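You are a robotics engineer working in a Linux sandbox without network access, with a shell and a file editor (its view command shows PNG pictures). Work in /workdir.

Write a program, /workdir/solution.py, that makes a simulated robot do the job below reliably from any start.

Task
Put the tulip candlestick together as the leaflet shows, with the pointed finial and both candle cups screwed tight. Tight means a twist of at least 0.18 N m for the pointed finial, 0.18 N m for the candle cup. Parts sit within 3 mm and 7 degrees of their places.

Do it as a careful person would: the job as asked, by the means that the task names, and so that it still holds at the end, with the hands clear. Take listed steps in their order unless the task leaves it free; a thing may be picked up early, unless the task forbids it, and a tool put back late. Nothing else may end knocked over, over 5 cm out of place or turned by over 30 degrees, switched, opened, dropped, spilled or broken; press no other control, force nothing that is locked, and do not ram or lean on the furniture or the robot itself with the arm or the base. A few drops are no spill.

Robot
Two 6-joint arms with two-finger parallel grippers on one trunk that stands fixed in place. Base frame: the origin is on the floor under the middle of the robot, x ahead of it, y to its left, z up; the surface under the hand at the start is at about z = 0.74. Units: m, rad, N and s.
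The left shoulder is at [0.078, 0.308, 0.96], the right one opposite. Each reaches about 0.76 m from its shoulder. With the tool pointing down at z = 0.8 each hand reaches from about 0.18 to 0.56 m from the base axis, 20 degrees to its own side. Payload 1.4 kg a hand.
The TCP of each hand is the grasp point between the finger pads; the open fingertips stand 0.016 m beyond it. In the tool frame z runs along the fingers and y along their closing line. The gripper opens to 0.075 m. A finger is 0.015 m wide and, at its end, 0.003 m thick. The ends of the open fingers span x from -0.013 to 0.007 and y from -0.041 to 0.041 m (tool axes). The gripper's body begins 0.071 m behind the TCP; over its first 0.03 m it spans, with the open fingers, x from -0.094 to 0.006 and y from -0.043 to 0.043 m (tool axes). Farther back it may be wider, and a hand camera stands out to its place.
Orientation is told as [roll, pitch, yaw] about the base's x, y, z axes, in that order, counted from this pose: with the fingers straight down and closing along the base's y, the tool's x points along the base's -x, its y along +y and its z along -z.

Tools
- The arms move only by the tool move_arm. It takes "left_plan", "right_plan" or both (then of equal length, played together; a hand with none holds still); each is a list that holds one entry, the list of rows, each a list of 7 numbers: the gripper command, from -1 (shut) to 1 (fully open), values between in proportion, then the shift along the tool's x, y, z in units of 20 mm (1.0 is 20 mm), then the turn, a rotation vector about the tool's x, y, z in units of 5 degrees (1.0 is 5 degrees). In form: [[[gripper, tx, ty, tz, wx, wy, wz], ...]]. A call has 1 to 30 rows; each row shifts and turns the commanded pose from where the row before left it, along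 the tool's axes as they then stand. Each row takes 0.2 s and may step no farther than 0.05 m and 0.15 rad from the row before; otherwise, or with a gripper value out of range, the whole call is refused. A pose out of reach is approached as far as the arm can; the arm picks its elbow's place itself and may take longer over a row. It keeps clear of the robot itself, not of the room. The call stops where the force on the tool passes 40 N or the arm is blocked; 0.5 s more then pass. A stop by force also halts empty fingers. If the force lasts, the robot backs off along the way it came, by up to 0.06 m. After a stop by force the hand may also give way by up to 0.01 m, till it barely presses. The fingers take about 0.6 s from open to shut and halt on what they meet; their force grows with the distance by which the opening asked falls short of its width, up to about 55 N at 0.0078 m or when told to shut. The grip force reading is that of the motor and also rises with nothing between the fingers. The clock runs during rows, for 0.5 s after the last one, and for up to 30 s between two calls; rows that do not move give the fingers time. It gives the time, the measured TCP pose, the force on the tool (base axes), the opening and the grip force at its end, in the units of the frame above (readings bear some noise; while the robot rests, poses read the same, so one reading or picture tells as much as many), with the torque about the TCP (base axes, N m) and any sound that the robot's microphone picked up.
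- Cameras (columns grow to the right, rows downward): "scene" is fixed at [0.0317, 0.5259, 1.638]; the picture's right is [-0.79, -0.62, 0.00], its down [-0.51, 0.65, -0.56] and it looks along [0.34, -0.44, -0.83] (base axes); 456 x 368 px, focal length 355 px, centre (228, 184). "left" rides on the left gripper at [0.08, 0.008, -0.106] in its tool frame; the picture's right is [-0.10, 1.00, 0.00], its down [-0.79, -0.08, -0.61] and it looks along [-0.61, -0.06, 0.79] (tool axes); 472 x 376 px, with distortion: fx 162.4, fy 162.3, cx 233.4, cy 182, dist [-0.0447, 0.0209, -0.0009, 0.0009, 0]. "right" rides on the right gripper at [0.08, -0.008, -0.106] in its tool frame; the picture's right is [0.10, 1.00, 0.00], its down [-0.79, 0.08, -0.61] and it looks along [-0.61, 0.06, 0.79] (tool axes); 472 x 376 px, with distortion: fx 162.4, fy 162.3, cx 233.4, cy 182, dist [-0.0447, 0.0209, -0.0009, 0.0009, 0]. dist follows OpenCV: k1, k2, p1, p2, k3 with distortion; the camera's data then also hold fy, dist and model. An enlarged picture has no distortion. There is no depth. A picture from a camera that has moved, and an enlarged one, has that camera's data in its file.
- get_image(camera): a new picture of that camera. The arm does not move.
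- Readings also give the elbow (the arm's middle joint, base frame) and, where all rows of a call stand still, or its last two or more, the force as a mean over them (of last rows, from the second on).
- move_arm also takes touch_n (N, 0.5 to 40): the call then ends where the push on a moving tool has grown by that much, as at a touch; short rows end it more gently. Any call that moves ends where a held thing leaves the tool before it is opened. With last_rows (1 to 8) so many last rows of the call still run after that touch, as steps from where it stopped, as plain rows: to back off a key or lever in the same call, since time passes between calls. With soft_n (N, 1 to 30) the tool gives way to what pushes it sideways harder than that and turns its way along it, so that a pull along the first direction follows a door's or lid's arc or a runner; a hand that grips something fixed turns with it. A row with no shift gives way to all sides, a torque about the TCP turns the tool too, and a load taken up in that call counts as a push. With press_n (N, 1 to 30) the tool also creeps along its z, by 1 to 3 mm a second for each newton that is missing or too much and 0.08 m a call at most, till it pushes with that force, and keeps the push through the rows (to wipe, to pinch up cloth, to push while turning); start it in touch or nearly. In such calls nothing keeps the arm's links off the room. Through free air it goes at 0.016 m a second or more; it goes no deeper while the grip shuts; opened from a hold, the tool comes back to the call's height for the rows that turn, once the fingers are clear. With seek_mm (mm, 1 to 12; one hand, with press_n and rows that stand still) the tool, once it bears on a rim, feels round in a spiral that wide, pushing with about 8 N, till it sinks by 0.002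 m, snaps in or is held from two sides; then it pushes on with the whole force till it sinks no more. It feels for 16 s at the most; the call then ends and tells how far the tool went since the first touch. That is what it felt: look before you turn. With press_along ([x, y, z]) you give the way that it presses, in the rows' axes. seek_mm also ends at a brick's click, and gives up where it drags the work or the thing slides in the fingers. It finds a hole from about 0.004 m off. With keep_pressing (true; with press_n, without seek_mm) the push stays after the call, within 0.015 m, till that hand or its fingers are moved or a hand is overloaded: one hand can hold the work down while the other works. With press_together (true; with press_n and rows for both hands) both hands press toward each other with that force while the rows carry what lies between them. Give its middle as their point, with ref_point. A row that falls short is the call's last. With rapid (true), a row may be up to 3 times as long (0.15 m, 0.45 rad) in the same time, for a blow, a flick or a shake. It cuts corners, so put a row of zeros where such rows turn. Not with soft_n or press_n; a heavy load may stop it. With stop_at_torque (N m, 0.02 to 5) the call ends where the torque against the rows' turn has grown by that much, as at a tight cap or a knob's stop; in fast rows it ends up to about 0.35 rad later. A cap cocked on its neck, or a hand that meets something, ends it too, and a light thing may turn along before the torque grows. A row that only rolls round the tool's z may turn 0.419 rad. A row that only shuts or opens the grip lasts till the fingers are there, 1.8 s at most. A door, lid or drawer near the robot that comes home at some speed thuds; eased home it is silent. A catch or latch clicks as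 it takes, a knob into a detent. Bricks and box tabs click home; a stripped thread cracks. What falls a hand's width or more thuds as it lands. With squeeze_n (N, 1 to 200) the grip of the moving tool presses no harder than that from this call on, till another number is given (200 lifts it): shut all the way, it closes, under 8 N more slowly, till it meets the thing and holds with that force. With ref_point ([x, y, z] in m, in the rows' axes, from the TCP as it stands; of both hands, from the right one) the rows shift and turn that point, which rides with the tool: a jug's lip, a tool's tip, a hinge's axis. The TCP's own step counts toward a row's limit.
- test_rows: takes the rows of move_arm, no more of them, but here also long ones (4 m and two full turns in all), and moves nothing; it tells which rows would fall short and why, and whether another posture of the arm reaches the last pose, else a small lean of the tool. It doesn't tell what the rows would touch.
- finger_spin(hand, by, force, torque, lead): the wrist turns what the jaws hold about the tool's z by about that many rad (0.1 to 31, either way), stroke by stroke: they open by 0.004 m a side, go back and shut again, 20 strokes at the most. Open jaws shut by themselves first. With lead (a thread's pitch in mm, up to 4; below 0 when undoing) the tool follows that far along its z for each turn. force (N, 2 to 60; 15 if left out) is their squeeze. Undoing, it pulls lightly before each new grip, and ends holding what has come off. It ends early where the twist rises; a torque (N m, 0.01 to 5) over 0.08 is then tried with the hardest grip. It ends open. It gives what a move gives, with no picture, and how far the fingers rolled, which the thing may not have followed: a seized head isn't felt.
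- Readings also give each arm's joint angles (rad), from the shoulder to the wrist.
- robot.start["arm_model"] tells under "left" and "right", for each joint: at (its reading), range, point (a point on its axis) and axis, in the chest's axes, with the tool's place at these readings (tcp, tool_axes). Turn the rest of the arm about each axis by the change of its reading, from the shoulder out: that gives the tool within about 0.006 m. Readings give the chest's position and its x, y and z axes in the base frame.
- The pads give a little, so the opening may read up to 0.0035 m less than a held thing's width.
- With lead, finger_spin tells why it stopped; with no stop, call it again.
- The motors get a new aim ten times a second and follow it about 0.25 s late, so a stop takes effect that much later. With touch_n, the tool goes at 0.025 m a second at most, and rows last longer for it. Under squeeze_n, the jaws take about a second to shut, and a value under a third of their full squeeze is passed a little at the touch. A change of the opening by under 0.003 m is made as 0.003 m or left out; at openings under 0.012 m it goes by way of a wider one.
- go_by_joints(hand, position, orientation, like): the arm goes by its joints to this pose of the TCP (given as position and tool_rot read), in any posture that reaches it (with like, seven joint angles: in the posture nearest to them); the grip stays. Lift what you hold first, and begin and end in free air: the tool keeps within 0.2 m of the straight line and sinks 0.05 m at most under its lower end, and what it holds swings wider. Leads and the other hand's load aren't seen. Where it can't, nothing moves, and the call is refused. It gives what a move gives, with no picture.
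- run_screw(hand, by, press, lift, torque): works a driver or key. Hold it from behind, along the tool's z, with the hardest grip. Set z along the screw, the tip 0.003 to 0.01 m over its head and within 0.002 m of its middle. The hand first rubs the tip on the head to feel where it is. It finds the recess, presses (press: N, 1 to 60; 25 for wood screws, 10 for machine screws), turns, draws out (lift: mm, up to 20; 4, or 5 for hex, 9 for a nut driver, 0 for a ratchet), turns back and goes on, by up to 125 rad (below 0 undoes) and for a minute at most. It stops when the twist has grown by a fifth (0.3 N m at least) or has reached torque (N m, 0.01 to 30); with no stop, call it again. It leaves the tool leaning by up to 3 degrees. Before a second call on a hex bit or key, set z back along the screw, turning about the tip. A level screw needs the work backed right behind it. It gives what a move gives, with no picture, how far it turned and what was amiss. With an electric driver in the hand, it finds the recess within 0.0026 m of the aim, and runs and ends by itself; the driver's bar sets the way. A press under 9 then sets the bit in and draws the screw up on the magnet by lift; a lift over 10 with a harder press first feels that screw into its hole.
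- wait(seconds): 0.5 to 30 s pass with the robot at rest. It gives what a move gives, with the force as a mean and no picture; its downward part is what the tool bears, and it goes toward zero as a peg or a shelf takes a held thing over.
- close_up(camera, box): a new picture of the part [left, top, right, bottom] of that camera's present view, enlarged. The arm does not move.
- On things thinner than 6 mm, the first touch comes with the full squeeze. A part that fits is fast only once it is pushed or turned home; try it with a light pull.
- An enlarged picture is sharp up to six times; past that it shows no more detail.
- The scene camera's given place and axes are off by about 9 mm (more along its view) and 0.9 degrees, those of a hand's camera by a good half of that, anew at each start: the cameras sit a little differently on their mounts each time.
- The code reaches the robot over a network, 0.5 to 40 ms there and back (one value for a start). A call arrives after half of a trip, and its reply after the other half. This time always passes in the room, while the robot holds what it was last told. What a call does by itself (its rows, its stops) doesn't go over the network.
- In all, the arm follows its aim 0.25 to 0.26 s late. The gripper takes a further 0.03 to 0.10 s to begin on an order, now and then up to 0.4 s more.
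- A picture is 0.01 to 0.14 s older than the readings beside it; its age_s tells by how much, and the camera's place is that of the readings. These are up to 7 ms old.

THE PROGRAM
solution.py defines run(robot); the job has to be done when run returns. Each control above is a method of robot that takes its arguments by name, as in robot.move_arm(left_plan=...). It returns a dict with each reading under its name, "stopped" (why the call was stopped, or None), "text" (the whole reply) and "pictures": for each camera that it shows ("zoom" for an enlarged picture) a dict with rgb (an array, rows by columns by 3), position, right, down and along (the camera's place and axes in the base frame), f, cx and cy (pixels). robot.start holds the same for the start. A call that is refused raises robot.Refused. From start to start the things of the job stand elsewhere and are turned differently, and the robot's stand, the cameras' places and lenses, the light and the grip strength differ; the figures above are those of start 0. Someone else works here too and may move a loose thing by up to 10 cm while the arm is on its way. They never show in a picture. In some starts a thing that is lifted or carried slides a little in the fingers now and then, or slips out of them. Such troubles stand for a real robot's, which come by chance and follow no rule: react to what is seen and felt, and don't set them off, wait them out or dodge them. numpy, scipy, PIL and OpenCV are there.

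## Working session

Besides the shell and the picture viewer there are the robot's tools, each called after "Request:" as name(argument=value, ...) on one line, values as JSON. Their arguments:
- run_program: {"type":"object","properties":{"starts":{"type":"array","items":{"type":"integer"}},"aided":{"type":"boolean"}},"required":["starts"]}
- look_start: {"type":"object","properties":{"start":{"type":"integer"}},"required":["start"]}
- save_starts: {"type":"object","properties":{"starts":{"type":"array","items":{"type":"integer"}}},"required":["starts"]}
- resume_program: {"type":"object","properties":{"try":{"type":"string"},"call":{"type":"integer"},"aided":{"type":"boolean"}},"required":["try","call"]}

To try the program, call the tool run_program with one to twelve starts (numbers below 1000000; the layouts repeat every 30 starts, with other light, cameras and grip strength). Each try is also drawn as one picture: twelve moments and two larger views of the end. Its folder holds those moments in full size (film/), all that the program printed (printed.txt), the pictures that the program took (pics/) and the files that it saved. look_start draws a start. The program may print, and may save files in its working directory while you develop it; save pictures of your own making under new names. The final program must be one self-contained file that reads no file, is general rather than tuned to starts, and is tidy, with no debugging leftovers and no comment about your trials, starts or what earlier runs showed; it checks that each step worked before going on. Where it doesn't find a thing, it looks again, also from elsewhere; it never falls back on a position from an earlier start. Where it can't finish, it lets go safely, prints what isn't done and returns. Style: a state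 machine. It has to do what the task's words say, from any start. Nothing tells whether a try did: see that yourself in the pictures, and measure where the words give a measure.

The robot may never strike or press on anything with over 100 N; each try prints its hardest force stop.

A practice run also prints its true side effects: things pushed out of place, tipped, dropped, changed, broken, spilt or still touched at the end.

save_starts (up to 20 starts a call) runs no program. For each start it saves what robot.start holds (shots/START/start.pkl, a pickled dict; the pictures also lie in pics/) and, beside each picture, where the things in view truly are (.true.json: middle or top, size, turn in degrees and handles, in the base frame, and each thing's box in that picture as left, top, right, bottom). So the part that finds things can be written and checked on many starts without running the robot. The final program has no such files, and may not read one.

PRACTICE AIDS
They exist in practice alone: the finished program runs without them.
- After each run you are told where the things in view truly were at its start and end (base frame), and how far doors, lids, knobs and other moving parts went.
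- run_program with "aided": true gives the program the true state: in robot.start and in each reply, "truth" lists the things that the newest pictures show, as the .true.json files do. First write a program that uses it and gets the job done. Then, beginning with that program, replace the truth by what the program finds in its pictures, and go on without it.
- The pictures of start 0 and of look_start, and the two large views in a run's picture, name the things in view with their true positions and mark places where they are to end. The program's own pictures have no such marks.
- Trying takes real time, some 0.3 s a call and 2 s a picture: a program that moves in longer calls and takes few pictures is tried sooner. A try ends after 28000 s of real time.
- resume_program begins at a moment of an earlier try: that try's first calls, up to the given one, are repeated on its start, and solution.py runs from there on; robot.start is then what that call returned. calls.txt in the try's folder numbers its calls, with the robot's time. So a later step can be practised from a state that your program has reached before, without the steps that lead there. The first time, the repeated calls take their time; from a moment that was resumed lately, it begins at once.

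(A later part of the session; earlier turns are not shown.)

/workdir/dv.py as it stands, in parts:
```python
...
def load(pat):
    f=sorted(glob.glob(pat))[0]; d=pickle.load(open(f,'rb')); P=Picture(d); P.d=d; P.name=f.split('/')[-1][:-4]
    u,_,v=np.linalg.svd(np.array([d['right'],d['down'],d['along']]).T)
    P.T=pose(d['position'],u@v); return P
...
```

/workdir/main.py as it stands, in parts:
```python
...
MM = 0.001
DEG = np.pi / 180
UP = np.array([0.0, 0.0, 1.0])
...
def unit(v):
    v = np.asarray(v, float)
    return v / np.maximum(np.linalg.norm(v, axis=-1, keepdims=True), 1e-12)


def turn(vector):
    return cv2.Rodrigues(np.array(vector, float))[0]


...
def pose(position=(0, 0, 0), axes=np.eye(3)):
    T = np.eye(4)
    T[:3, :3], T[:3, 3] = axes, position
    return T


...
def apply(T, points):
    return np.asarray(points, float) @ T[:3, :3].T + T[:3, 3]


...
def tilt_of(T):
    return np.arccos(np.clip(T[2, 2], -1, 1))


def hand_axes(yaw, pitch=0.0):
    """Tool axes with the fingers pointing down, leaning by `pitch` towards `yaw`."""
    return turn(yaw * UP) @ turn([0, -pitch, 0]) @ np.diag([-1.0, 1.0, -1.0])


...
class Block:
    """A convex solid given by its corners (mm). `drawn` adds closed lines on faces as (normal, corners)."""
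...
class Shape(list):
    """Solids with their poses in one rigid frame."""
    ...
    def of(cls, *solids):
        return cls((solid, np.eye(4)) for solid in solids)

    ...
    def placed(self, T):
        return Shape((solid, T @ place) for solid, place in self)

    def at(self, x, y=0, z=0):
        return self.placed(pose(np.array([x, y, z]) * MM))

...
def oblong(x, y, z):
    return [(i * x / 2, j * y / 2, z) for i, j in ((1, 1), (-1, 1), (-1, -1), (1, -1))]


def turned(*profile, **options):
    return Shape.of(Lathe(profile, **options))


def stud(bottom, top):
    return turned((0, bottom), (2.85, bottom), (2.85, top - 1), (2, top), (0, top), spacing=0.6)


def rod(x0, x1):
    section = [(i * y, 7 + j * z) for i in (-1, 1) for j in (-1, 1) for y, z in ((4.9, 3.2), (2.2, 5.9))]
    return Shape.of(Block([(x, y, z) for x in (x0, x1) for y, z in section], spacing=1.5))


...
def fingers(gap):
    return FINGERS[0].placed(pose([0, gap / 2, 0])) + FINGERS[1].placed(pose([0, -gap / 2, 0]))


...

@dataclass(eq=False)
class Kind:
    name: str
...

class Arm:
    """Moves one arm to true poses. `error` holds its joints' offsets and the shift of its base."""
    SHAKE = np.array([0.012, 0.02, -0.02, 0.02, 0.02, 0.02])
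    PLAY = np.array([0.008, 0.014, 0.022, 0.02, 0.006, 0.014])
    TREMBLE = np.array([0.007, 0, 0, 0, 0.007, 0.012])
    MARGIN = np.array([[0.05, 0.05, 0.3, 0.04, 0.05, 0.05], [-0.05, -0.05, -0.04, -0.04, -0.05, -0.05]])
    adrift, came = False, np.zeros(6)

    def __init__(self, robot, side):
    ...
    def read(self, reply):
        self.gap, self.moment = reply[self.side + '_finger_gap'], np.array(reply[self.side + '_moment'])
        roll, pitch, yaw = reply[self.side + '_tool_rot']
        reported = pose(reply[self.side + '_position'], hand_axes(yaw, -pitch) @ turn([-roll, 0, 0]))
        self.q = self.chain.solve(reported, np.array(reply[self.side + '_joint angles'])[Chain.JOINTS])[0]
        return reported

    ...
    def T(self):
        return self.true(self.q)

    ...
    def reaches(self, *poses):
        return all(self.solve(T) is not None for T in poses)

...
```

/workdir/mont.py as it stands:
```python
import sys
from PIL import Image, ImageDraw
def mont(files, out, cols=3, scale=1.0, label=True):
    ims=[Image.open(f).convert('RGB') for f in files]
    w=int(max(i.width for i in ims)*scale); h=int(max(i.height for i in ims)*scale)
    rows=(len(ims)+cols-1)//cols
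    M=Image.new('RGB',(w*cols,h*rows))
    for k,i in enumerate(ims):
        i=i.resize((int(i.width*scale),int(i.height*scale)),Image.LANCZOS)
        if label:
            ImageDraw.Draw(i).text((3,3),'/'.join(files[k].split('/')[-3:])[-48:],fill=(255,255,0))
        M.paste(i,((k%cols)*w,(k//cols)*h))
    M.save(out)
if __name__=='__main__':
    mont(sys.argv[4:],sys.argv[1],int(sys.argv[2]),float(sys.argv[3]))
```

```bash
cd /workdir; cat $(ls -d runs/* | tail -1)/log.txt | grep -v -e settle -e "== step_done" -e "== next" -e "exam candle cup" | cut -c1-170
```

```text
[583 0s] == fetch candle cup real 0
[591 567s]    creep True -0.2 -0.0 -0.9 | -1.1 0.5 -0.3 | 2.3 0.3 1.3 | 0.3 0.6 -0.3
[596 570s]    creep True 0.3 0.5 0.0 | 0.7 -0.1 0.4 | 0.1 -1.0 -0.1
[599 573s] took candle cup gap 29.7 miss [ 0.6 -0.8  1.4] pitch 12 load [-0.5  0.2  7.6]
[600 574s] == place candle cup real 23
[601 577s] watch left [-174.4  196.5  105.9] q [ 23. -49. 147.  34.  70. -14.]
[606 581s]   meas [-0.9  1.5 38.2] lean0.4 sup 0.53/0.47 dp [-0.1  0.2 -0.4] w [-2.2 -0.2  1.2] true[-2.6  1.6 38. ] tilt1 foot[349.  -2.]y-81.0
[608 584s]    creep True -0.9 -1.1 -5.5 | 0.3 -0.2 -1.9
[612 584s]   meas [-0.4 -0.4 20.1] lean1.3 sup 0.53/0.45 dp [-0.4 -0.3 -0.3] w [-2.  -0.6  1.7] true[-1.6 -0.4 20. ] tilt2 foot[349.  -2.]y-81.0
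[613 586s]    creep True 0.9 0.7 -3.1
[614 587s]    creep True 0.9 0.1 -2.7
[619 588s]   meas [0.7 0.6 3.8] lean0.2 sup 0.50/0.47 dp [-0.8  0.3  0.1] w [-1.8 -1.2  1.9] true[ 0.4 -0.4  4. ] tilt0 foot[349.  -2.]y-81.0
[621 591s] == check candle cup real 74
[625 591s]   meas [0.7 0.7 3.9] lean0.2 sup 0.52/0.47 dp [ 0.6  1.2 -1.1] w [-2.1 -0.7  1.5] true[ 0.4 -0.4  4. ] tilt0 foot[349.  -2.]y-81.0
[625 591s] == screw candle cup real 77
[626 595s] watch right [-186.  -253.9  130. ] q [ 54. -27. 134.  25.  90.   3.]
[632 606s]    creep True 0.2 1.0 0.4 | 2.6 -0.9 1.2 | 2.6 -1.7 0.8 | -1.6 0.8 -2.3 | -0.9 -0.2 0.8
[636 606s]   meas [0.5 0.6 4. ] lean0.2 sup 0.54/0.51 dp [-1.6  1.9 -1.2] w [-3.4 -1.9 -1.2] true[ 0.4 -0.4  4. ] tilt0 foot[349.  -2.]y-81.0
   stroke 4.0 True 0.09 0.0304
   stroke 3.4 True 0.04 0.0297
   stroke 2.9 True 0.05 0.0301
[653 633s]   meas [0.6 0.7 2.2] lean0.3 sup 0.53/0.49 dp [1.9 0.2 0.6] w [-1.6 -2.  -0.5] true[ 0.4 -0.4  2. ] tilt0 foot[349.  -2.]y-81.0
   stroke 2.2 True 0.07 0.0304
   stroke 1.7 True 0.03 0.0297
   stroke 1.1 True 0.02 0.0301
[669 663s]   meas [1.2 1.4 0.2] lean0.8 sup 0.47/0.45 dp [-0.5 -0.  -1.3] w [-3.5 -3.4 -1.4] true[-0.6 -0.4  1. ] tilt0 foot[349.  -2.]y-81.0
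   stroke 0.2 True 0.04 0.0304
[676 681s] TEXT stopped in row 6 (left hand): the torque grew by the amount asked; the commanded pose is now the measured one
   stroke 0 False -0.08 0.0297
[681 682s]   meas [ 0.6  0.7 -0. ] lean0.3 sup 0.48/0.50 dp [1.5 3.6 0.6] w [-2.9 -0.8 -0.4] true[-0.6  0.6 -0. ] tilt0 foot[349.  -2.]y-81.0
   tighten 0.07
   tighten 0.19
   tighten 0.24
   tighten 0.32
   tighten 0.36
[694 695s] == fetch candle cup real 381
[702 704s]    creep True -1.7 -0.2 -0.6 | -0.7 -0.1 -0.8 | -0.9 0.1 0.2 | -1.6 -0.1 -2.2
[707 707s]    creep True -2.2 -0.7 -0.0 | -0.8 0.9 -0.1 | -0.3 -0.1 -1.2
[710 709s] took candle cup gap 29.7 miss [1.3 0.4 2. ] pitch 12 load [-1.3 -0.   7. ]
[711 710s] == place candle cup real 404
[712 713s] watch left [-157.4  204.8  104.6] q [ 55. -13. 131.  11.  92.   5.]
[717 716s]   meas [-7.1 -1.7 36.6] lean1.0 sup 0.52/0.46 dp [-0.3 -0.1  0.4] w [-1.1 -0.8 -1.8] true[-6.4 -0.6 37. ] tilt1 foot[349.  -2.]y-81.0
[722 722s]    creep True -2.6 -0.7 -0.8 | 2.1 1.9 2.8 | 2.1 2.2 0.9 | 0.2 -0.5 -1.2 | -0.4 -1.0 -0.9
[726 722s]   meas [-1.6  0.7 20.3] lean0.5 sup 0.53/0.45 dp [-0.3  0.3  0.3] w [-0.5 -1.9 -1.7] true[-1.4  1.4 21. ] tilt1 foot[349.  -2.]y-81.0
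[728 725s]    creep True -0.0 1.2 2.4 | 0.7 0.7 -1.5
[730 727s]    creep True -0.1 -0.2 0.2 | -0.2 -1.2 -0.5
[735 728s]   meas [-0.2  0.4  4. ] lean0.6 sup 0.54/0.44 dp [ 0.1  0.4 -0.4] w [ 0.  -2.8 -2.6] true[0.6 0.4 4. ] tilt0 foot[349.  -2.]y-81.0
[737 731s] == check candle cup real 461
[741 731s]   meas [-0.4  0.5  4.2] lean0.6 sup 0.55/0.46 dp [-0.5  2.  -0.2] w [-0.  -1.1 -2.6] true[0.6 0.4 4. ] tilt0 foot[349.  -2.]y-81.0
[741 731s] == screw candle cup real 464
[742 733s] watch left [-173.2  223.8  117.3] q [ 55. -20. 134.  13.  92.   5.]
[748 743s]    creep True -0.6 1.0 3.8 | -0.2 1.1 -0.6 | 0.2 0.5 -1.4 | -0.8 -0.4 -0.3 | 0.6 0.0 -0.4
[752 743s]   meas [ 0.7 -0.4  3.3] lean0.3 sup 0.52/0.44 dp [-1.5 -0.6 -1.2] w [-3.  -1.3 -2.4] true[0.6 0.4 4. ] tilt0 foot[349.  -2.]y-81.0
   stroke 3.3 True 0.06 0.0297
   stroke 2.8 True 0.04 0.0294
   stroke 2.2 True 0.06 0.0297
[774 777s]   meas [-0.3  0.7  2.2] lean0.2 sup 0.55/0.46 dp [ 0.7 -0.6  0.9] w [-2.2 -2.5 -2. ] true[0.6 0.4 2. ] tilt0 foot[349.  -2.]y-81.0
   stroke 2.2 True 0.04 0.0301
   stroke 1.7 True 0.03 0.0301
   stroke 1.1 True 0.04 0.0297
[791 808s]   meas [-0.3  0.7  0.6] lean0.2 sup 0.55/0.47 dp [-0.6  0.3  0.2] w [-2.1 -2.9 -1.9] true[0.6 0.4 1. ] tilt0 foot[349.  -2.]y-81.0
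   stroke 0.6 True 0.07 0.0297
[798 826s] TEXT stopped in row 4 (right hand): the torque grew by the amount asked; the commanded pose is now the measured one
   stroke 0.0 False -0.03 0.0304
[803 826s]   meas [-0.3  0.6  0.2] lean0.3 sup 0.52/0.49 dp [ 0.   0.8 -0.1] w [-1.8 -2.7 -2.1] true[-0.4  0.4 -0. ] tilt0 foot[349.  -2.]y-81.0
   tighten 0.18
   tighten 0.26
   tighten 0.3
   tighten 0.46
[813 837s] == fetch candle real 749
[816 840s]   exam candle [ 392.7 -363.1  744.7] sup 0.56 score 0.53 n 226 err[ 3.3  1.3 -1.3]
[821 846s]    creep True -1.8 -0.9 -2.9 | -1.1 -0.2 0.7 | -1.5 0.6 -0.1 | -2.7 0.8 -1.7
[823 846s]   exam candle [ 392.8 -362.3  744.5] sup 0.51 score 0.47 n 218 err[ 3.5  2.1 -1.5]
[826 850s]    creep True -1.0 0.1 -0.5 | 2.4 -0.5 1.3 | 2.2 -0.3 1.9
[828 850s]   exam candle [ 392.3 -362.   744.4] sup 0.55 score 0.49 n 218 err[ 3.   2.3 -1.6]
[832 856s] took candle gap 17.1 miss [-0.4 -0.3  0.5] pitch 20 load [0.4 0.3 5.5]
[833 857s] == place candle real 776
[834 859s] watch left [-200.8  157.9  109.5] q [ 45. -49. 141.  36.  94.   6.]
[839 863s]   meas [-6.5 -7.  44.4] lean0.2 sup 0.56/0.51 dp [-0.1  0.4 -0.6] w [-3.2 -0.2  0.7] true[-5.6 -6.4 44. ] tilt0 foot[349.  -2.]y-81.0
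[842 867s]    creep True 0.7 1.5 0.3 | 1.8 2.8 0.7 | -0.3 0.2 -8.0
[846 867s]   meas [-0.4 -0.  21.3] lean0.8 sup 0.59/0.50 dp [-0.3 -0.  -0.3] w [-3.3 -0.7  1.3] true[ 0.4  0.6 21. ] tilt1 foot[349.  -2.]y-81.0
[847 869s]    creep True -0.4 0.1 -5.0
[847 869s]    creep True 
[852 871s]   meas [-0.1  0.2 -1.7] lean0.6 sup 0.49/0.49 dp [-0.7 -0.5  0.3] w [-3.3 -1.6  1.5] true[ 0.4  0.6 -2. ] tilt1 foot[349.  -2.]y-81.0
[854 874s] == check candle real 816
[858 874s]   meas [-0.1  0.1 -1.8] lean0.2 sup 0.58/0.50 dp [-0.2 -0.2 -1.3] w [-3.4 -1.7  1.9] true[ 0.4  0.6 -2. ] tilt0 foot[349.  -2.]y-81.0
[858 874s] == fetch candle real 818
[861 879s]   exam candle [ 395.3 -250.8  744.7] sup 0.61 score 0.57 n 223 err[ 2.   1.1 -1.3]
[866 884s]    creep True -0.8 -1.0 -1.5 | -1.3 -1.0 -0.8 | -3.3 -0.8 -2.1 | -0.5 -0.5 -0.2
[868 884s]   exam candle [ 394.9 -251.   744.6] sup 0.59 score 0.54 n 221 err[ 1.5  0.8 -1.4]
[871 888s]    creep True 2.3 0.2 1.6 | 3.8 0.6 1.5 | 1.4 0.0 -0.4
[873 888s]   exam candle [ 394.4 -250.5  744.6] sup 0.60 score 0.56 n 221 err[ 1.   1.4 -1.4]
[874 891s] took candle gap 17.1 miss [-1.  -0.6  0.8] pitch 12 load [ 1.  -0.1  5.2]
[875 892s] == place candle real 841
[876 894s] watch left [-160.3  207.1  103.9] q [ 54. -14. 126.  17.  92.   5.]
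[881 897s]   meas [-0.5 -2.2 45.2] lean0.2 sup 0.62/0.52 dp [-0.2  0.1  0.3] w [-0.5 -1.8 -1.9] true[-0.4 -1.6 45. ] tilt0 foot[349.  -2.]y-81.0
[885 902s]    creep True 1.6 0.9 4.1 | 1.5 0.2 1.7 | -0.8 -0.9 -2.7 | 0.1 0.2 -1.8
[889 902s]   meas [ 0.2 -0.1 25.1] lean0.7 sup 0.62/0.50 dp [-0.3  0.3 -0.4] w [-1.2 -1.4 -2.2] true[ 0.6  0.4 25. ] tilt1 foot[349.  -2.]y-81.0
[891 905s]    creep True 1.3 0.0 -0.2 | 0.0 -0.6 -4.3
[891 905s]    creep True 
[896 907s]   meas [-0.2  0.1 -2.1] lean0.5 sup 0.52/0.46 dp [-1.3 -0.3 -0.1] w [-1.8 -1.7 -1.4] true[-0.4  0.4 -2. ] tilt1 foot[349.  -2.]y-81.0
[898 909s] == check candle real 879
[902 909s]   meas [-0.3 -0.  -2. ] lean0.1 sup 0.58/0.48 dp [ 1.8 -0.1 -2.5] w [ 0.1 -1.8 -1.8] true[-0.4  0.4 -2. ] tilt0 foot[349.  -2.]y-81.0
[902 909s] == fetch shade real 882
[905 914s]   exam shade [ 498.  -366.6  745.5] sup 0.56 score 0.58 n 697 err[ 3.9  1.8 -0.5]
[910 920s]    creep True 1.1 0.1 -0.5 | 6.9 -0.3 4.9 | 4.4 0.1 1.4 | 1.9 0.2 1.6
[912 920s]   exam shade [ 497.1 -366.3  745. ] sup 0.57 score 0.61 n 683 err[ 3.4  2.1 -1. ]
[915 924s]    creep True 1.4 -1.8 1.1 | 0.4 -0.8 1.6 | -2.8 0.1 -2.8
[917 924s]   exam shade [ 496.8 -365.4  745.7] sup 0.51 score 0.56 n 635 err[ 2.9  2.8 -0.3]
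[920 928s] took shade gap 57.0 miss [ 0.5 -0.9  1.3] pitch 28 load [-0.5  0.3  2.7]
[921 929s] == place shade real 908
[922 931s] watch left [-199.1  156.3  107.4] q [ 44. -49. 141.  35.  93.   6.]
[927 935s]   meas [-7.8 -6.8 90.5] lean0.7 sup 0.57/0.50 dp [ 0.3  0.1 -0.1] w [-2.9 -0.8  2.3] true[-7.6 -4.4 90. ] tilt1 foot[349.  -2.]y-81.0
[933 943s]    creep True -1.4 -0.8 2.7 | 0.1 0.0 0.6 | 0.2 1.2 3.1 | 1.1 0.8 1.9 | 0.8 0.1 0.1 | -0.3 -0.1 -5.2
[937 943s]   meas [-1.8  0.7 72.6] lean0.9 sup 0.53/0.50 dp [-0.1 -0.1  0.1] w [-2.1 -1.4  2.7] true[-0.6  2.6 72. ] tilt1 foot[349.  -2.]y-81.0
[948 956s]    creep False 0.4 1.0 -5.6 | 0.5 0.7 0.1 | -0.3 -0.8 0.4 | 0.3 0.6 2.1 | -0.3 -0.2 -0.6 | 0.3 -0.4 1.7 | 0.3 -0.2 2.4 | 0.0 0.2 2.0 | 0.1 0.1 2.1 | 0.0 0.1 1.
[952 956s]   meas [ 1.1  0.2 30.4] lean0.5 sup 0.49/0.46 dp [-0.2  0.  -0.1] w [-3.3 -1.1  3.2] true[ 2.4  1.6 29. ] tilt1 foot[349.  -2.]y-81.0
[955 960s]    creep True 0.8 -0.6 0.3 | 0.2 -0.2 1.4 | 0.6 -0.4 -0.9
[957 963s]    creep True -0.3 -0.7 0.1 | -0.4 0.9 -0.7
[962 965s]   meas [-0.3  0.2  1.7] lean1.9 sup 0.49/0.47 dp [-0.6  0.2 -1.2] w [-3.8  0.2  1.9] true[0.4 1.6 1. ] tilt1 foot[349.  -2.]y-81.0
[964 968s] == check shade real 1011
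[968 968s]   meas [0.4 0.8 1.3] lean0.4 sup 0.53/0.48 dp [0.2 1.  1.2] w [-3.7  0.3  1.7] true[0.4 0.6 1. ] tilt0 foot[349.  -2.]y-81.0
[968 968s] == fetch shade real 1014
[971 973s]   exam shade [ 502.  -252.9  745.3] sup 0.59 score 0.61 n 631 err[ 3.5  2.9 -0.7]
[975 978s]    creep True -0.8 -0.0 -1.3 | -2.9 -0.7 -2.1 | -5.2 -0.5 -4.0
[977 978s]   exam shade [ 501.1 -253.9  745. ] sup 0.47 score 0.51 n 668 err[ 2.3  2.2 -1. ]
[979 981s]    creep True 0.5 0.4 -0.2 | -1.9 -0.3 -2.0
[981 981s]   exam shade [ 501.9 -253.7  744.3] sup 0.53 score 0.57 n 673 err[ 3.3  2.4 -1.7]
[983 984s] took shade gap 57.0 miss [-2.7  0.1 -0.6] pitch 12 load [2.8 0.2 4.6]
[984 985s] == place shade real 1040
[985 987s] watch left [-160.6  207.5  103.5] q [ 54. -15. 126.  17.  92.   5.]
[990 990s]   meas [ 0.9 -1.4 90.6] lean0.9 sup 0.55/0.47 dp [-0.6 -0.8  0.1] w [ 0.8 -1.8 -1.7] true[ 0.6 -0.6 91. ] tilt1 foot[349.  -2.]y-81.0
[993 995s]    creep True -1.3 -1.1 -3.1 | 0.1 -0.1 0.5 | -0.1 0.6 0.7
[997 995s]   meas [-0.1  0.1 79. ] lean0.3 sup 0.55/0.48 dp [-0.5 -0.  -0.3] w [ 0.3 -1.2 -1.9] true[-0.4  0.4 79. ] tilt1 foot[349.  -2.]y-81.0
[1005 1005s]    creep True 0.8 -0.4 0.2 | -0.5 0.4 -0.3 | 0.4 0.3 2.4 | -0.0 0.1 -0.7 | -0.2 0.6 -0.6 | -1.3 -0.4 1.8 | 0.6 0.2 2.9 | 1.3 0.5 0.6
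[1009 1005s]   meas [ 1.3  1.6 29.8] lean0.6 sup 0.51/0.48 dp [-0.5 -0.1  0.6] w [-0.1 -2.1 -0.9] true[ 0.6  2.4 30. ] tilt0 foot[349.  -2.]y-81.0
[1015 1013s]    creep True 0.7 0.6 1.6 | -0.3 -0.1 2.9 | -0.5 0.2 2.9 | -0.1 0.3 2.6 | -0.2 0.5 1.4 | -0.2 0.1 -2.8
[1016 1014s]    creep True 0.8 0.2 0.5
[1021 1016s]   meas [0.1 0.3 1.3] lean1.4 sup 0.49/0.48 dp [ 0.1 -0.2 -1.1] w [ 1.  -2.8 -3. ] true[0.6 1.4 1. ] tilt1 foot[349.  -2.]y-81.0
[1023 1019s] == check shade real 1117
[1027 1019s]   meas [0.4 1.1 1. ] lean0.7 sup 0.49/0.47 dp [0.5 1.3 1.7] w [ 1.  -2.2 -2.6] true[-0.4  0.4  1. ] tilt0 foot[349.  -2.]y-81.0
[1027 1019s] END real 1120
```

View /workdir/runs/025_start17/film.png

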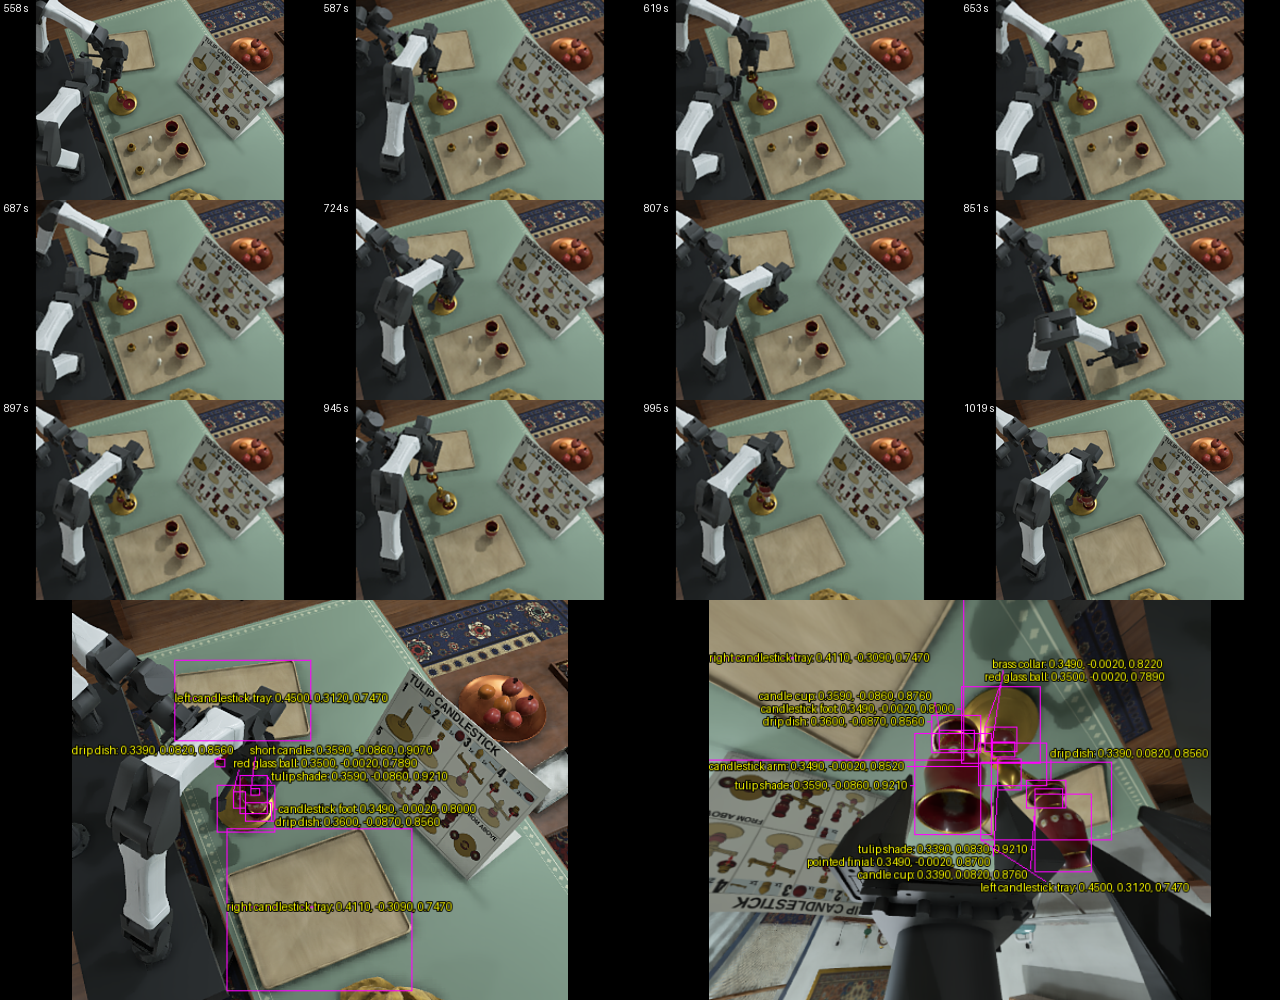

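```bash
cd /workdir; python3 mont.py tmp/a.png 2 0.5 runs/025_start17/ov/0{846,858,952,968}_meas.jpg; ls runs/025_start17/film; cat runs/025_start17/printed.txt
```

```text
00_558s.png
01_587s.png
02_619s.png
03_653s.png
04_687s.png
05_724s.png
06_807s.png
07_851s.png
08_897s.png
09_945s.png
10_995s.png
11_1019s.png
[1027 1019s] END real 1120
```

View /workdir/tmp/a.png

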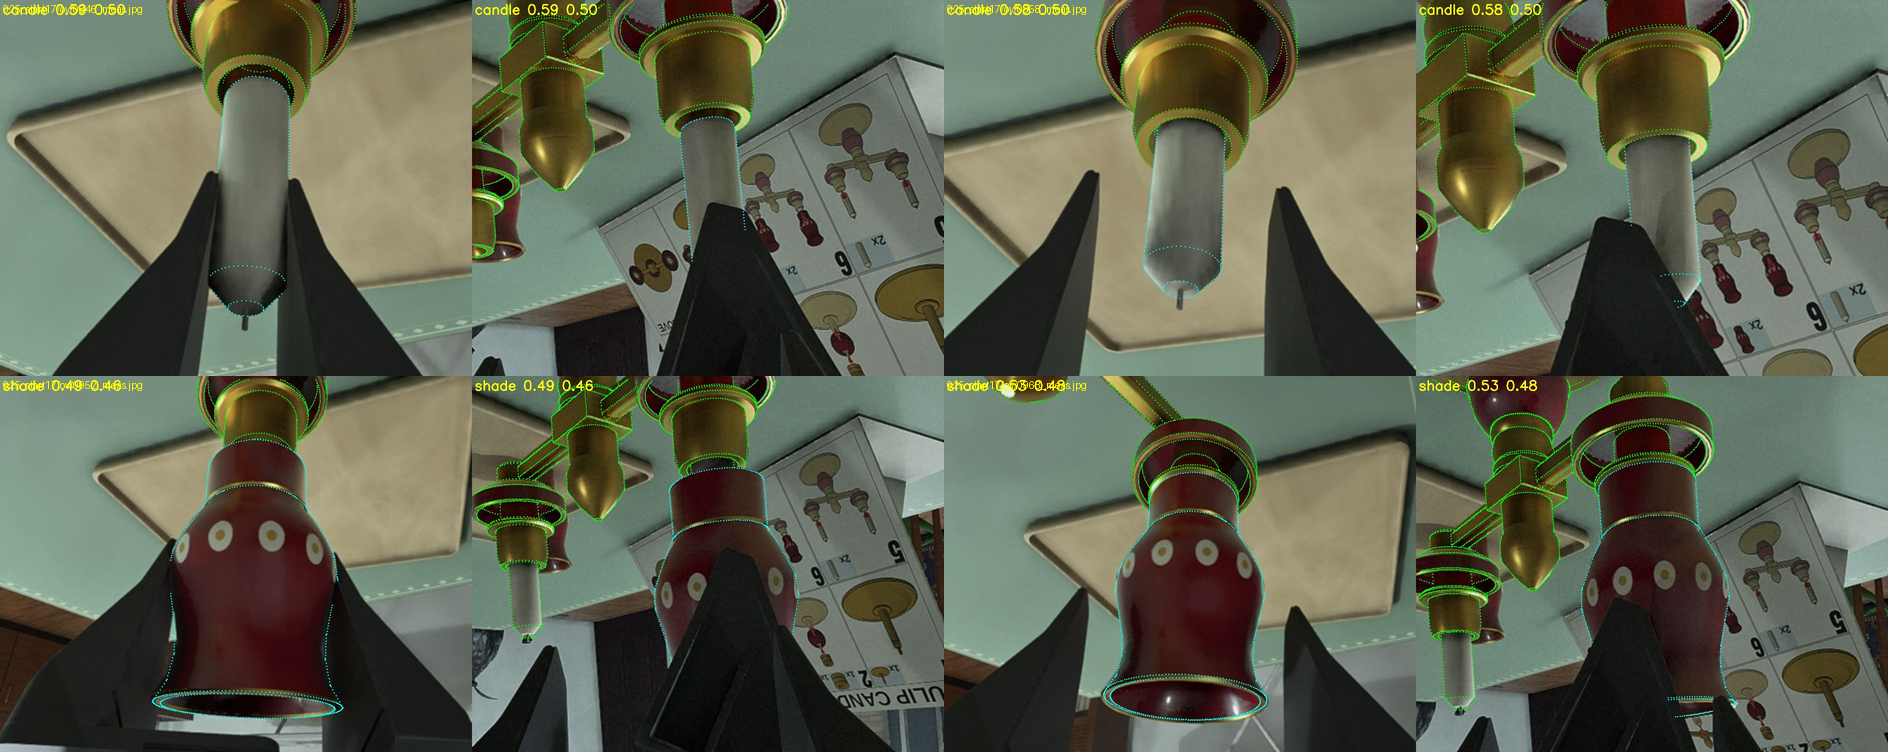

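```bash
cd /workdir; cp -r src tmp/src_v1; cat > src/b_parts.py <<'E'
# ---------------------------------------------------------------- the candlestick (sizes in mm)

@dataclass(eq=False)
class Kind:
    name: str
    shape: Shape
    colour: str
    side: str = 'left'      # the hand on whose side it is laid out
    width: float = 0        # between the fingers
    grip_z: float = 0       # height on the part at which the pads take it
    grip_depth: float = 8   # how far beyond the TCP that point lies
    squeeze: float = 20     # N
    pitches: tuple = (12, 20, 28, 35)
    clear: float = 0        # height over its seat from which it is clear of the candlestick
    entry: float = 0        # height over its seat at which the close fit begins
    thread: float = 0       # height over its seat that is left to screw down
    rests: tuple = (90,)    # the tilts in degrees, other than upright, at which it can rest
    rights: float = 0       # the tilt from which it tips upright by itself
    round: bool = True
    reversible: bool = False

    def __post_init__(self):
        corners = self.shape.corners()
        self.height = corners[:, 2].max()
        self.radius = np.hypot(*corners[:, :2].T).max()
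        self.middle = self.height / 2 * UP
        self.size = np.linalg.norm(corners - self.middle, axis=1).max()
        self.standoff = self.height - self.grip_z * MM + 45 * MM
        skin = self.shape.skin()
        self.core = self.middle + 0.8 * (skin[::max(1, len(skin) // 50)] - self.middle)

    def box(self, T, spare=0.0):
        """Points round the part at pose T, with room to spare."""
        corners = self.shape.corners()
        return apply(T, list(itertools.product(*zip(corners.min(0) - spare, corners.max(0) + spare))))

    def resting(self, axes, spot):
        """The pose with these axes in which the part rests on `spot`, its middle over it."""
        lowest = (self.shape.corners() @ axes[2]).min()
        return pose(spot - axes @ self.middle * [1, 1, 0] - lowest * UP, axes)

    def grip(self, T):
        """The point at which the pads take the part when it rests in pose T, and its width there."""
        if self is ARM and tilt_of(T) > 45 * DEG:
            return np.array([0, 6 * np.sign(T[2, 1]), 7]) * MM, 14 * MM
        if self is CUP and tilt_of(T) > 140 * DEG:
            return 7 * MM * UP, 23 * MM
        return self.grip_z * MM * UP, self.width * MM


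STEM = turned((0, 1.3), (72, 1.3), (72, 7.3), (62, 12.1), (60.5, 12), (50, 18.2), (40, 21.8), (17.8, 24.3), (17.8, 25.3),
              (17.1, 27), (7.8, 27), (7.8, 94), (0, 94), lines=(4,), spacing=1.5) + stud(106.3, 120.7)
KEY = Shape.of(Block(oblong(12.7, 9.2, 94) + oblong(12.7, 9.2, 102.7) + oblong(10.2, 6.5, 106.3), spacing=0.5))
HUB = Shape.of(Block(oblong(33, 28, 0) + oblong(33, 28, 14), drawn=[(UP, oblong(14.4, 10.4, 14))]))
BOSS = turned((0, 0), (10.5, 0), (12, 1.5), (12, 12.5), (10.5, 14), (0, 14)) + stud(14, 36)
SPAN = 85
THREAD_PITCH = 1.0
TIGHT = 0.33    # N m as read, which leaves the twist asked when the wrist's friction is taken off

FOOT = Kind('foot', STEM, 'brass', width=15.8, grip_z=72, grip_depth=4, squeeze=200, pitches=(30, 36, 42), rests=())
BALL = Kind('ball', turned((10.3, 0), (15.9, 0), (20.4, 4.2), (23.3, 9.2), (24.9, 15.2), (25.8, 20.3), (26.4, 21),
                           (25.8, 21.7), (24.9, 26.8), (23.3, 32.8), (20.4, 37.8), (15.9, 42), (10.3, 42), (8.5, 39.5),
                           (8.5, 2.5)),
            'red', width=51, grip_z=21, grip_depth=9, clear=93, entry=79, rights=20, reversible=True)
COLLAR = Kind('collar', turned((10.3, 0), (15.5, 0), (16, 1.2), (16, 3.8), (14.6, 6), (15.3, 9), (16, 12), (15.3, 15),
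                               (14.6, 18), (16, 19.8), (16, 24), (10.4, 24), (8.5, 21.5), (8.5, 2.5)),
              'brass', width=31, grip_z=15, clear=51, entry=37, rights=30, reversible=True)
ARM = Kind('arm', HUB + rod(16.5, 74) + rod(-16.5, -74) + BOSS.at(SPAN) + BOSS.at(-SPAN),
           'brass', width=28, grip_z=9, grip_depth=9, squeeze=40, clear=27, entry=12.5, rights=42, round=False)
FINIAL = Kind('finial', turned((3.3, 0), (13, 0), (13, 15), (15, 20), (15, 28), (9.9, 35.8), (2, 44), (0, 44), (0, 16),
                               (2.9, 16), (2.9, 1)),
              'brass', width=29, grip_z=24, grip_depth=6, clear=12.7, entry=12.7, thread=6, rests=(87,), rights=18)
DISH = Kind('drip dish', turned((3.4, 0), (19.5, 0), (29, 7.3), (29, 16), (26, 16), (25, 7.5), (3.4, 7.5)),
            'red', width=57, grip_z=12, grip_depth=9, clear=22, entry=22, rests=(90, 180), rights=75)
CUP = Kind('candle cup', turned((3.3, 0), (11.5, 0), (11.9, 14), (19, 14.9), (20.5, 16.3), (20.5, 18), (15.5, 18.5),
                                (15.6, 32), (13.9, 40), (10.9, 40), (9.5, 38), (9.5, 19), (0, 19), (0, 16), (2.9, 16),
                                (2.9, 1)),
           'brass', 'right', width=30.2, grip_z=31, grip_depth=9, clear=14, entry=14, thread=4, rests=(61, 107, 180), rights=15)
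CANDLE = Kind('candle', turned((0, 0), (8.5, 0), (9, 1.3), (9, 58), (4, 64), (0, 64)),
              'white', 'right', width=17, grip_z=40, grip_depth=6, squeeze=12, clear=21, entry=21, rights=5)
SHADE = Kind('shade', turned((17, 0), (20, 0), (19.8, 20.5), (20.7, 21.4), (26.2, 33), (29.5, 41.3), (30, 49),
                             (27.8, 57.7), (25.4, 68), (24.7, 76.7), (26, 85.4), (29.3, 91.7), (27, 92), (22.3, 77),
                             (27, 50), (16.5, 22), (16.5, 1)),
             'red', 'right', width=57, grip_z=47, grip_depth=4, clear=71, entry=21, rests=(79, 91, 180), rights=10)
PARTS = ARM, SHADE, BALL, DISH, CANDLE, CUP, FINIAL, COLLAR


@dataclass(eq=False)
class Step:
    kind: Kind
    x: float
    z: float

    @property
    def seat(self):
        return self.over(0)

    def over(self, height):
        """The part's pose in the foot's frame, `height` mm over its seat."""
        return pose(np.array([self.x, 0, self.z + height]) * MM)


STEPS = [Step(BALL, 0, 28), Step(COLLAR, 0, 70), Step(ARM, 0, 94), Step(FINIAL, 0, 108)] + [
    Step(kind, x, z) for kind, z in ((DISH, 108), (CUP, 116), (CANDLE, 135), (SHADE, 135)) for x in (SPAN, -SPAN)]


@dataclass(eq=False)
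class Thing:
    """A part with its pose: in the base frame, in the tool frame while held, in the foot's frame once built in."""
    kind: Kind
    T: np.ndarray

    def solids(self):
        return self.kind.shape.placed(self.T)

    @property
    def middle(self):
        return apply(self.T, self.kind.middle)
E
python3 - <<'P'
s=open('/workdir/src/a_head.py').read()
s=s.replace('''def hand_axes(yaw''','''def leaning(v):
    """The least turn that takes the upward direction to v."""
    return turn(unit(np.cross(UP, v)) * np.arccos(np.clip(unit(v)[2], -1, 1)))


def lifted(T, height):
    return pose(height * UP) @ T


def backed(T, distance):
    """The hand's pose T drawn back along its fingers."""
    return T @ pose(-distance * UP)


def hand_axes(yaw''')
open('/workdir/src/a_head.py','w').write(s)
s=open('/workdir/src/d_arm.py').read()
s=s[:s.index("@dataclass(eq=False)\nclass Thing")]+s[s.index("class Arm:"):]
open('/workdir/src/d_arm.py','w').write(s)
P
python3 - <<'P'
import sys; sys.path.insert(0,'/workdir')
import pickle,time
from main import *
st=pickle.load(open('/workdir/shots/0/start.pkl','rb'))
class R: start=st
a=Arm(R,'left')
print(np.degrees(a.chain.range).round())
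t=time.time();n=0
for r in (0.2,0.27,0.34,0.41,0.48,0.55):
  print('r',r)
  for p in (-55,-45,-30,-15,0,15,30,45,55):
    print(f'{p:4d}',''.join('#' if a.reaches(pose(a.shoulder*[1,1,0]+[r,0,0.77],hand_axes(y*DEG,p*DEG))) else '.' for y in range(-180,181,10))); n+=37
print((time.time()-t)/n)
P
```

```text
[[-148.  173.]
 [ -88.  118.]
 [   2.  175.]
 [ -88.   88.]
 [   2.  178.]
 [-118.  118.]]
r 0.2
 -55 ....#############################....
 -45 ....#############################....
 -30 ....#############################....
 -15 .....###########################.....
   0 ......#########################......
  15 .......#######################.......
  30 ........#####################........
  45 ..........#####.......#####..........
  55 ...........###.........###...........
r 0.27
 -55 ....##########.........##########....
 -45 .....###########################.....
 -30 .....###########################.....
 -15 .....###########################.....
   0 ......#########################......
  15 .......#######################.......
  30 ........#####################........
  45 .........###################.........
  55 ..........######.....######..........
r 0.34
 -55 .....#######.............#######.....
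 -45 .....########...........########.....
 -30 .....###########################.....
 -15 ......#########################......
   0 ......#########################......
  15 .......#######################.......
  30 ........#####################........
  45 .........###################.........
  55 ..........#################..........
r 0.41
 -55 ......####.................####......
 -45 ......#####...............#####......
 -30 ......#######...........#######......
 -15 ......#########################......
   0 ......#########################......
  15 .......#######################.......
  30 ........#####################........
  45 .........###################.........
  55 ..........#################..........
r 0.48
 -55 ......###...................###......
 -45 ......####.................####......
 -30 ......#####...............#####......
 -15 ......######.............######......
   0 .......#######################.......
  15 .......#######################.......
  30 ........#####################........
  45 .........###################.........
  55 .........###################.........
r 0.55
 -55 ......##.....................##......
 -45 ......##.....................##......
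 -30 ......##.....................##......
 -15 ......##.....................##......
   0 .....................................
  15 ................#####................
  30 ...........###############...........
  45 ...........###############...........
  55 ...........###############...........
0.0022808868247825463
```

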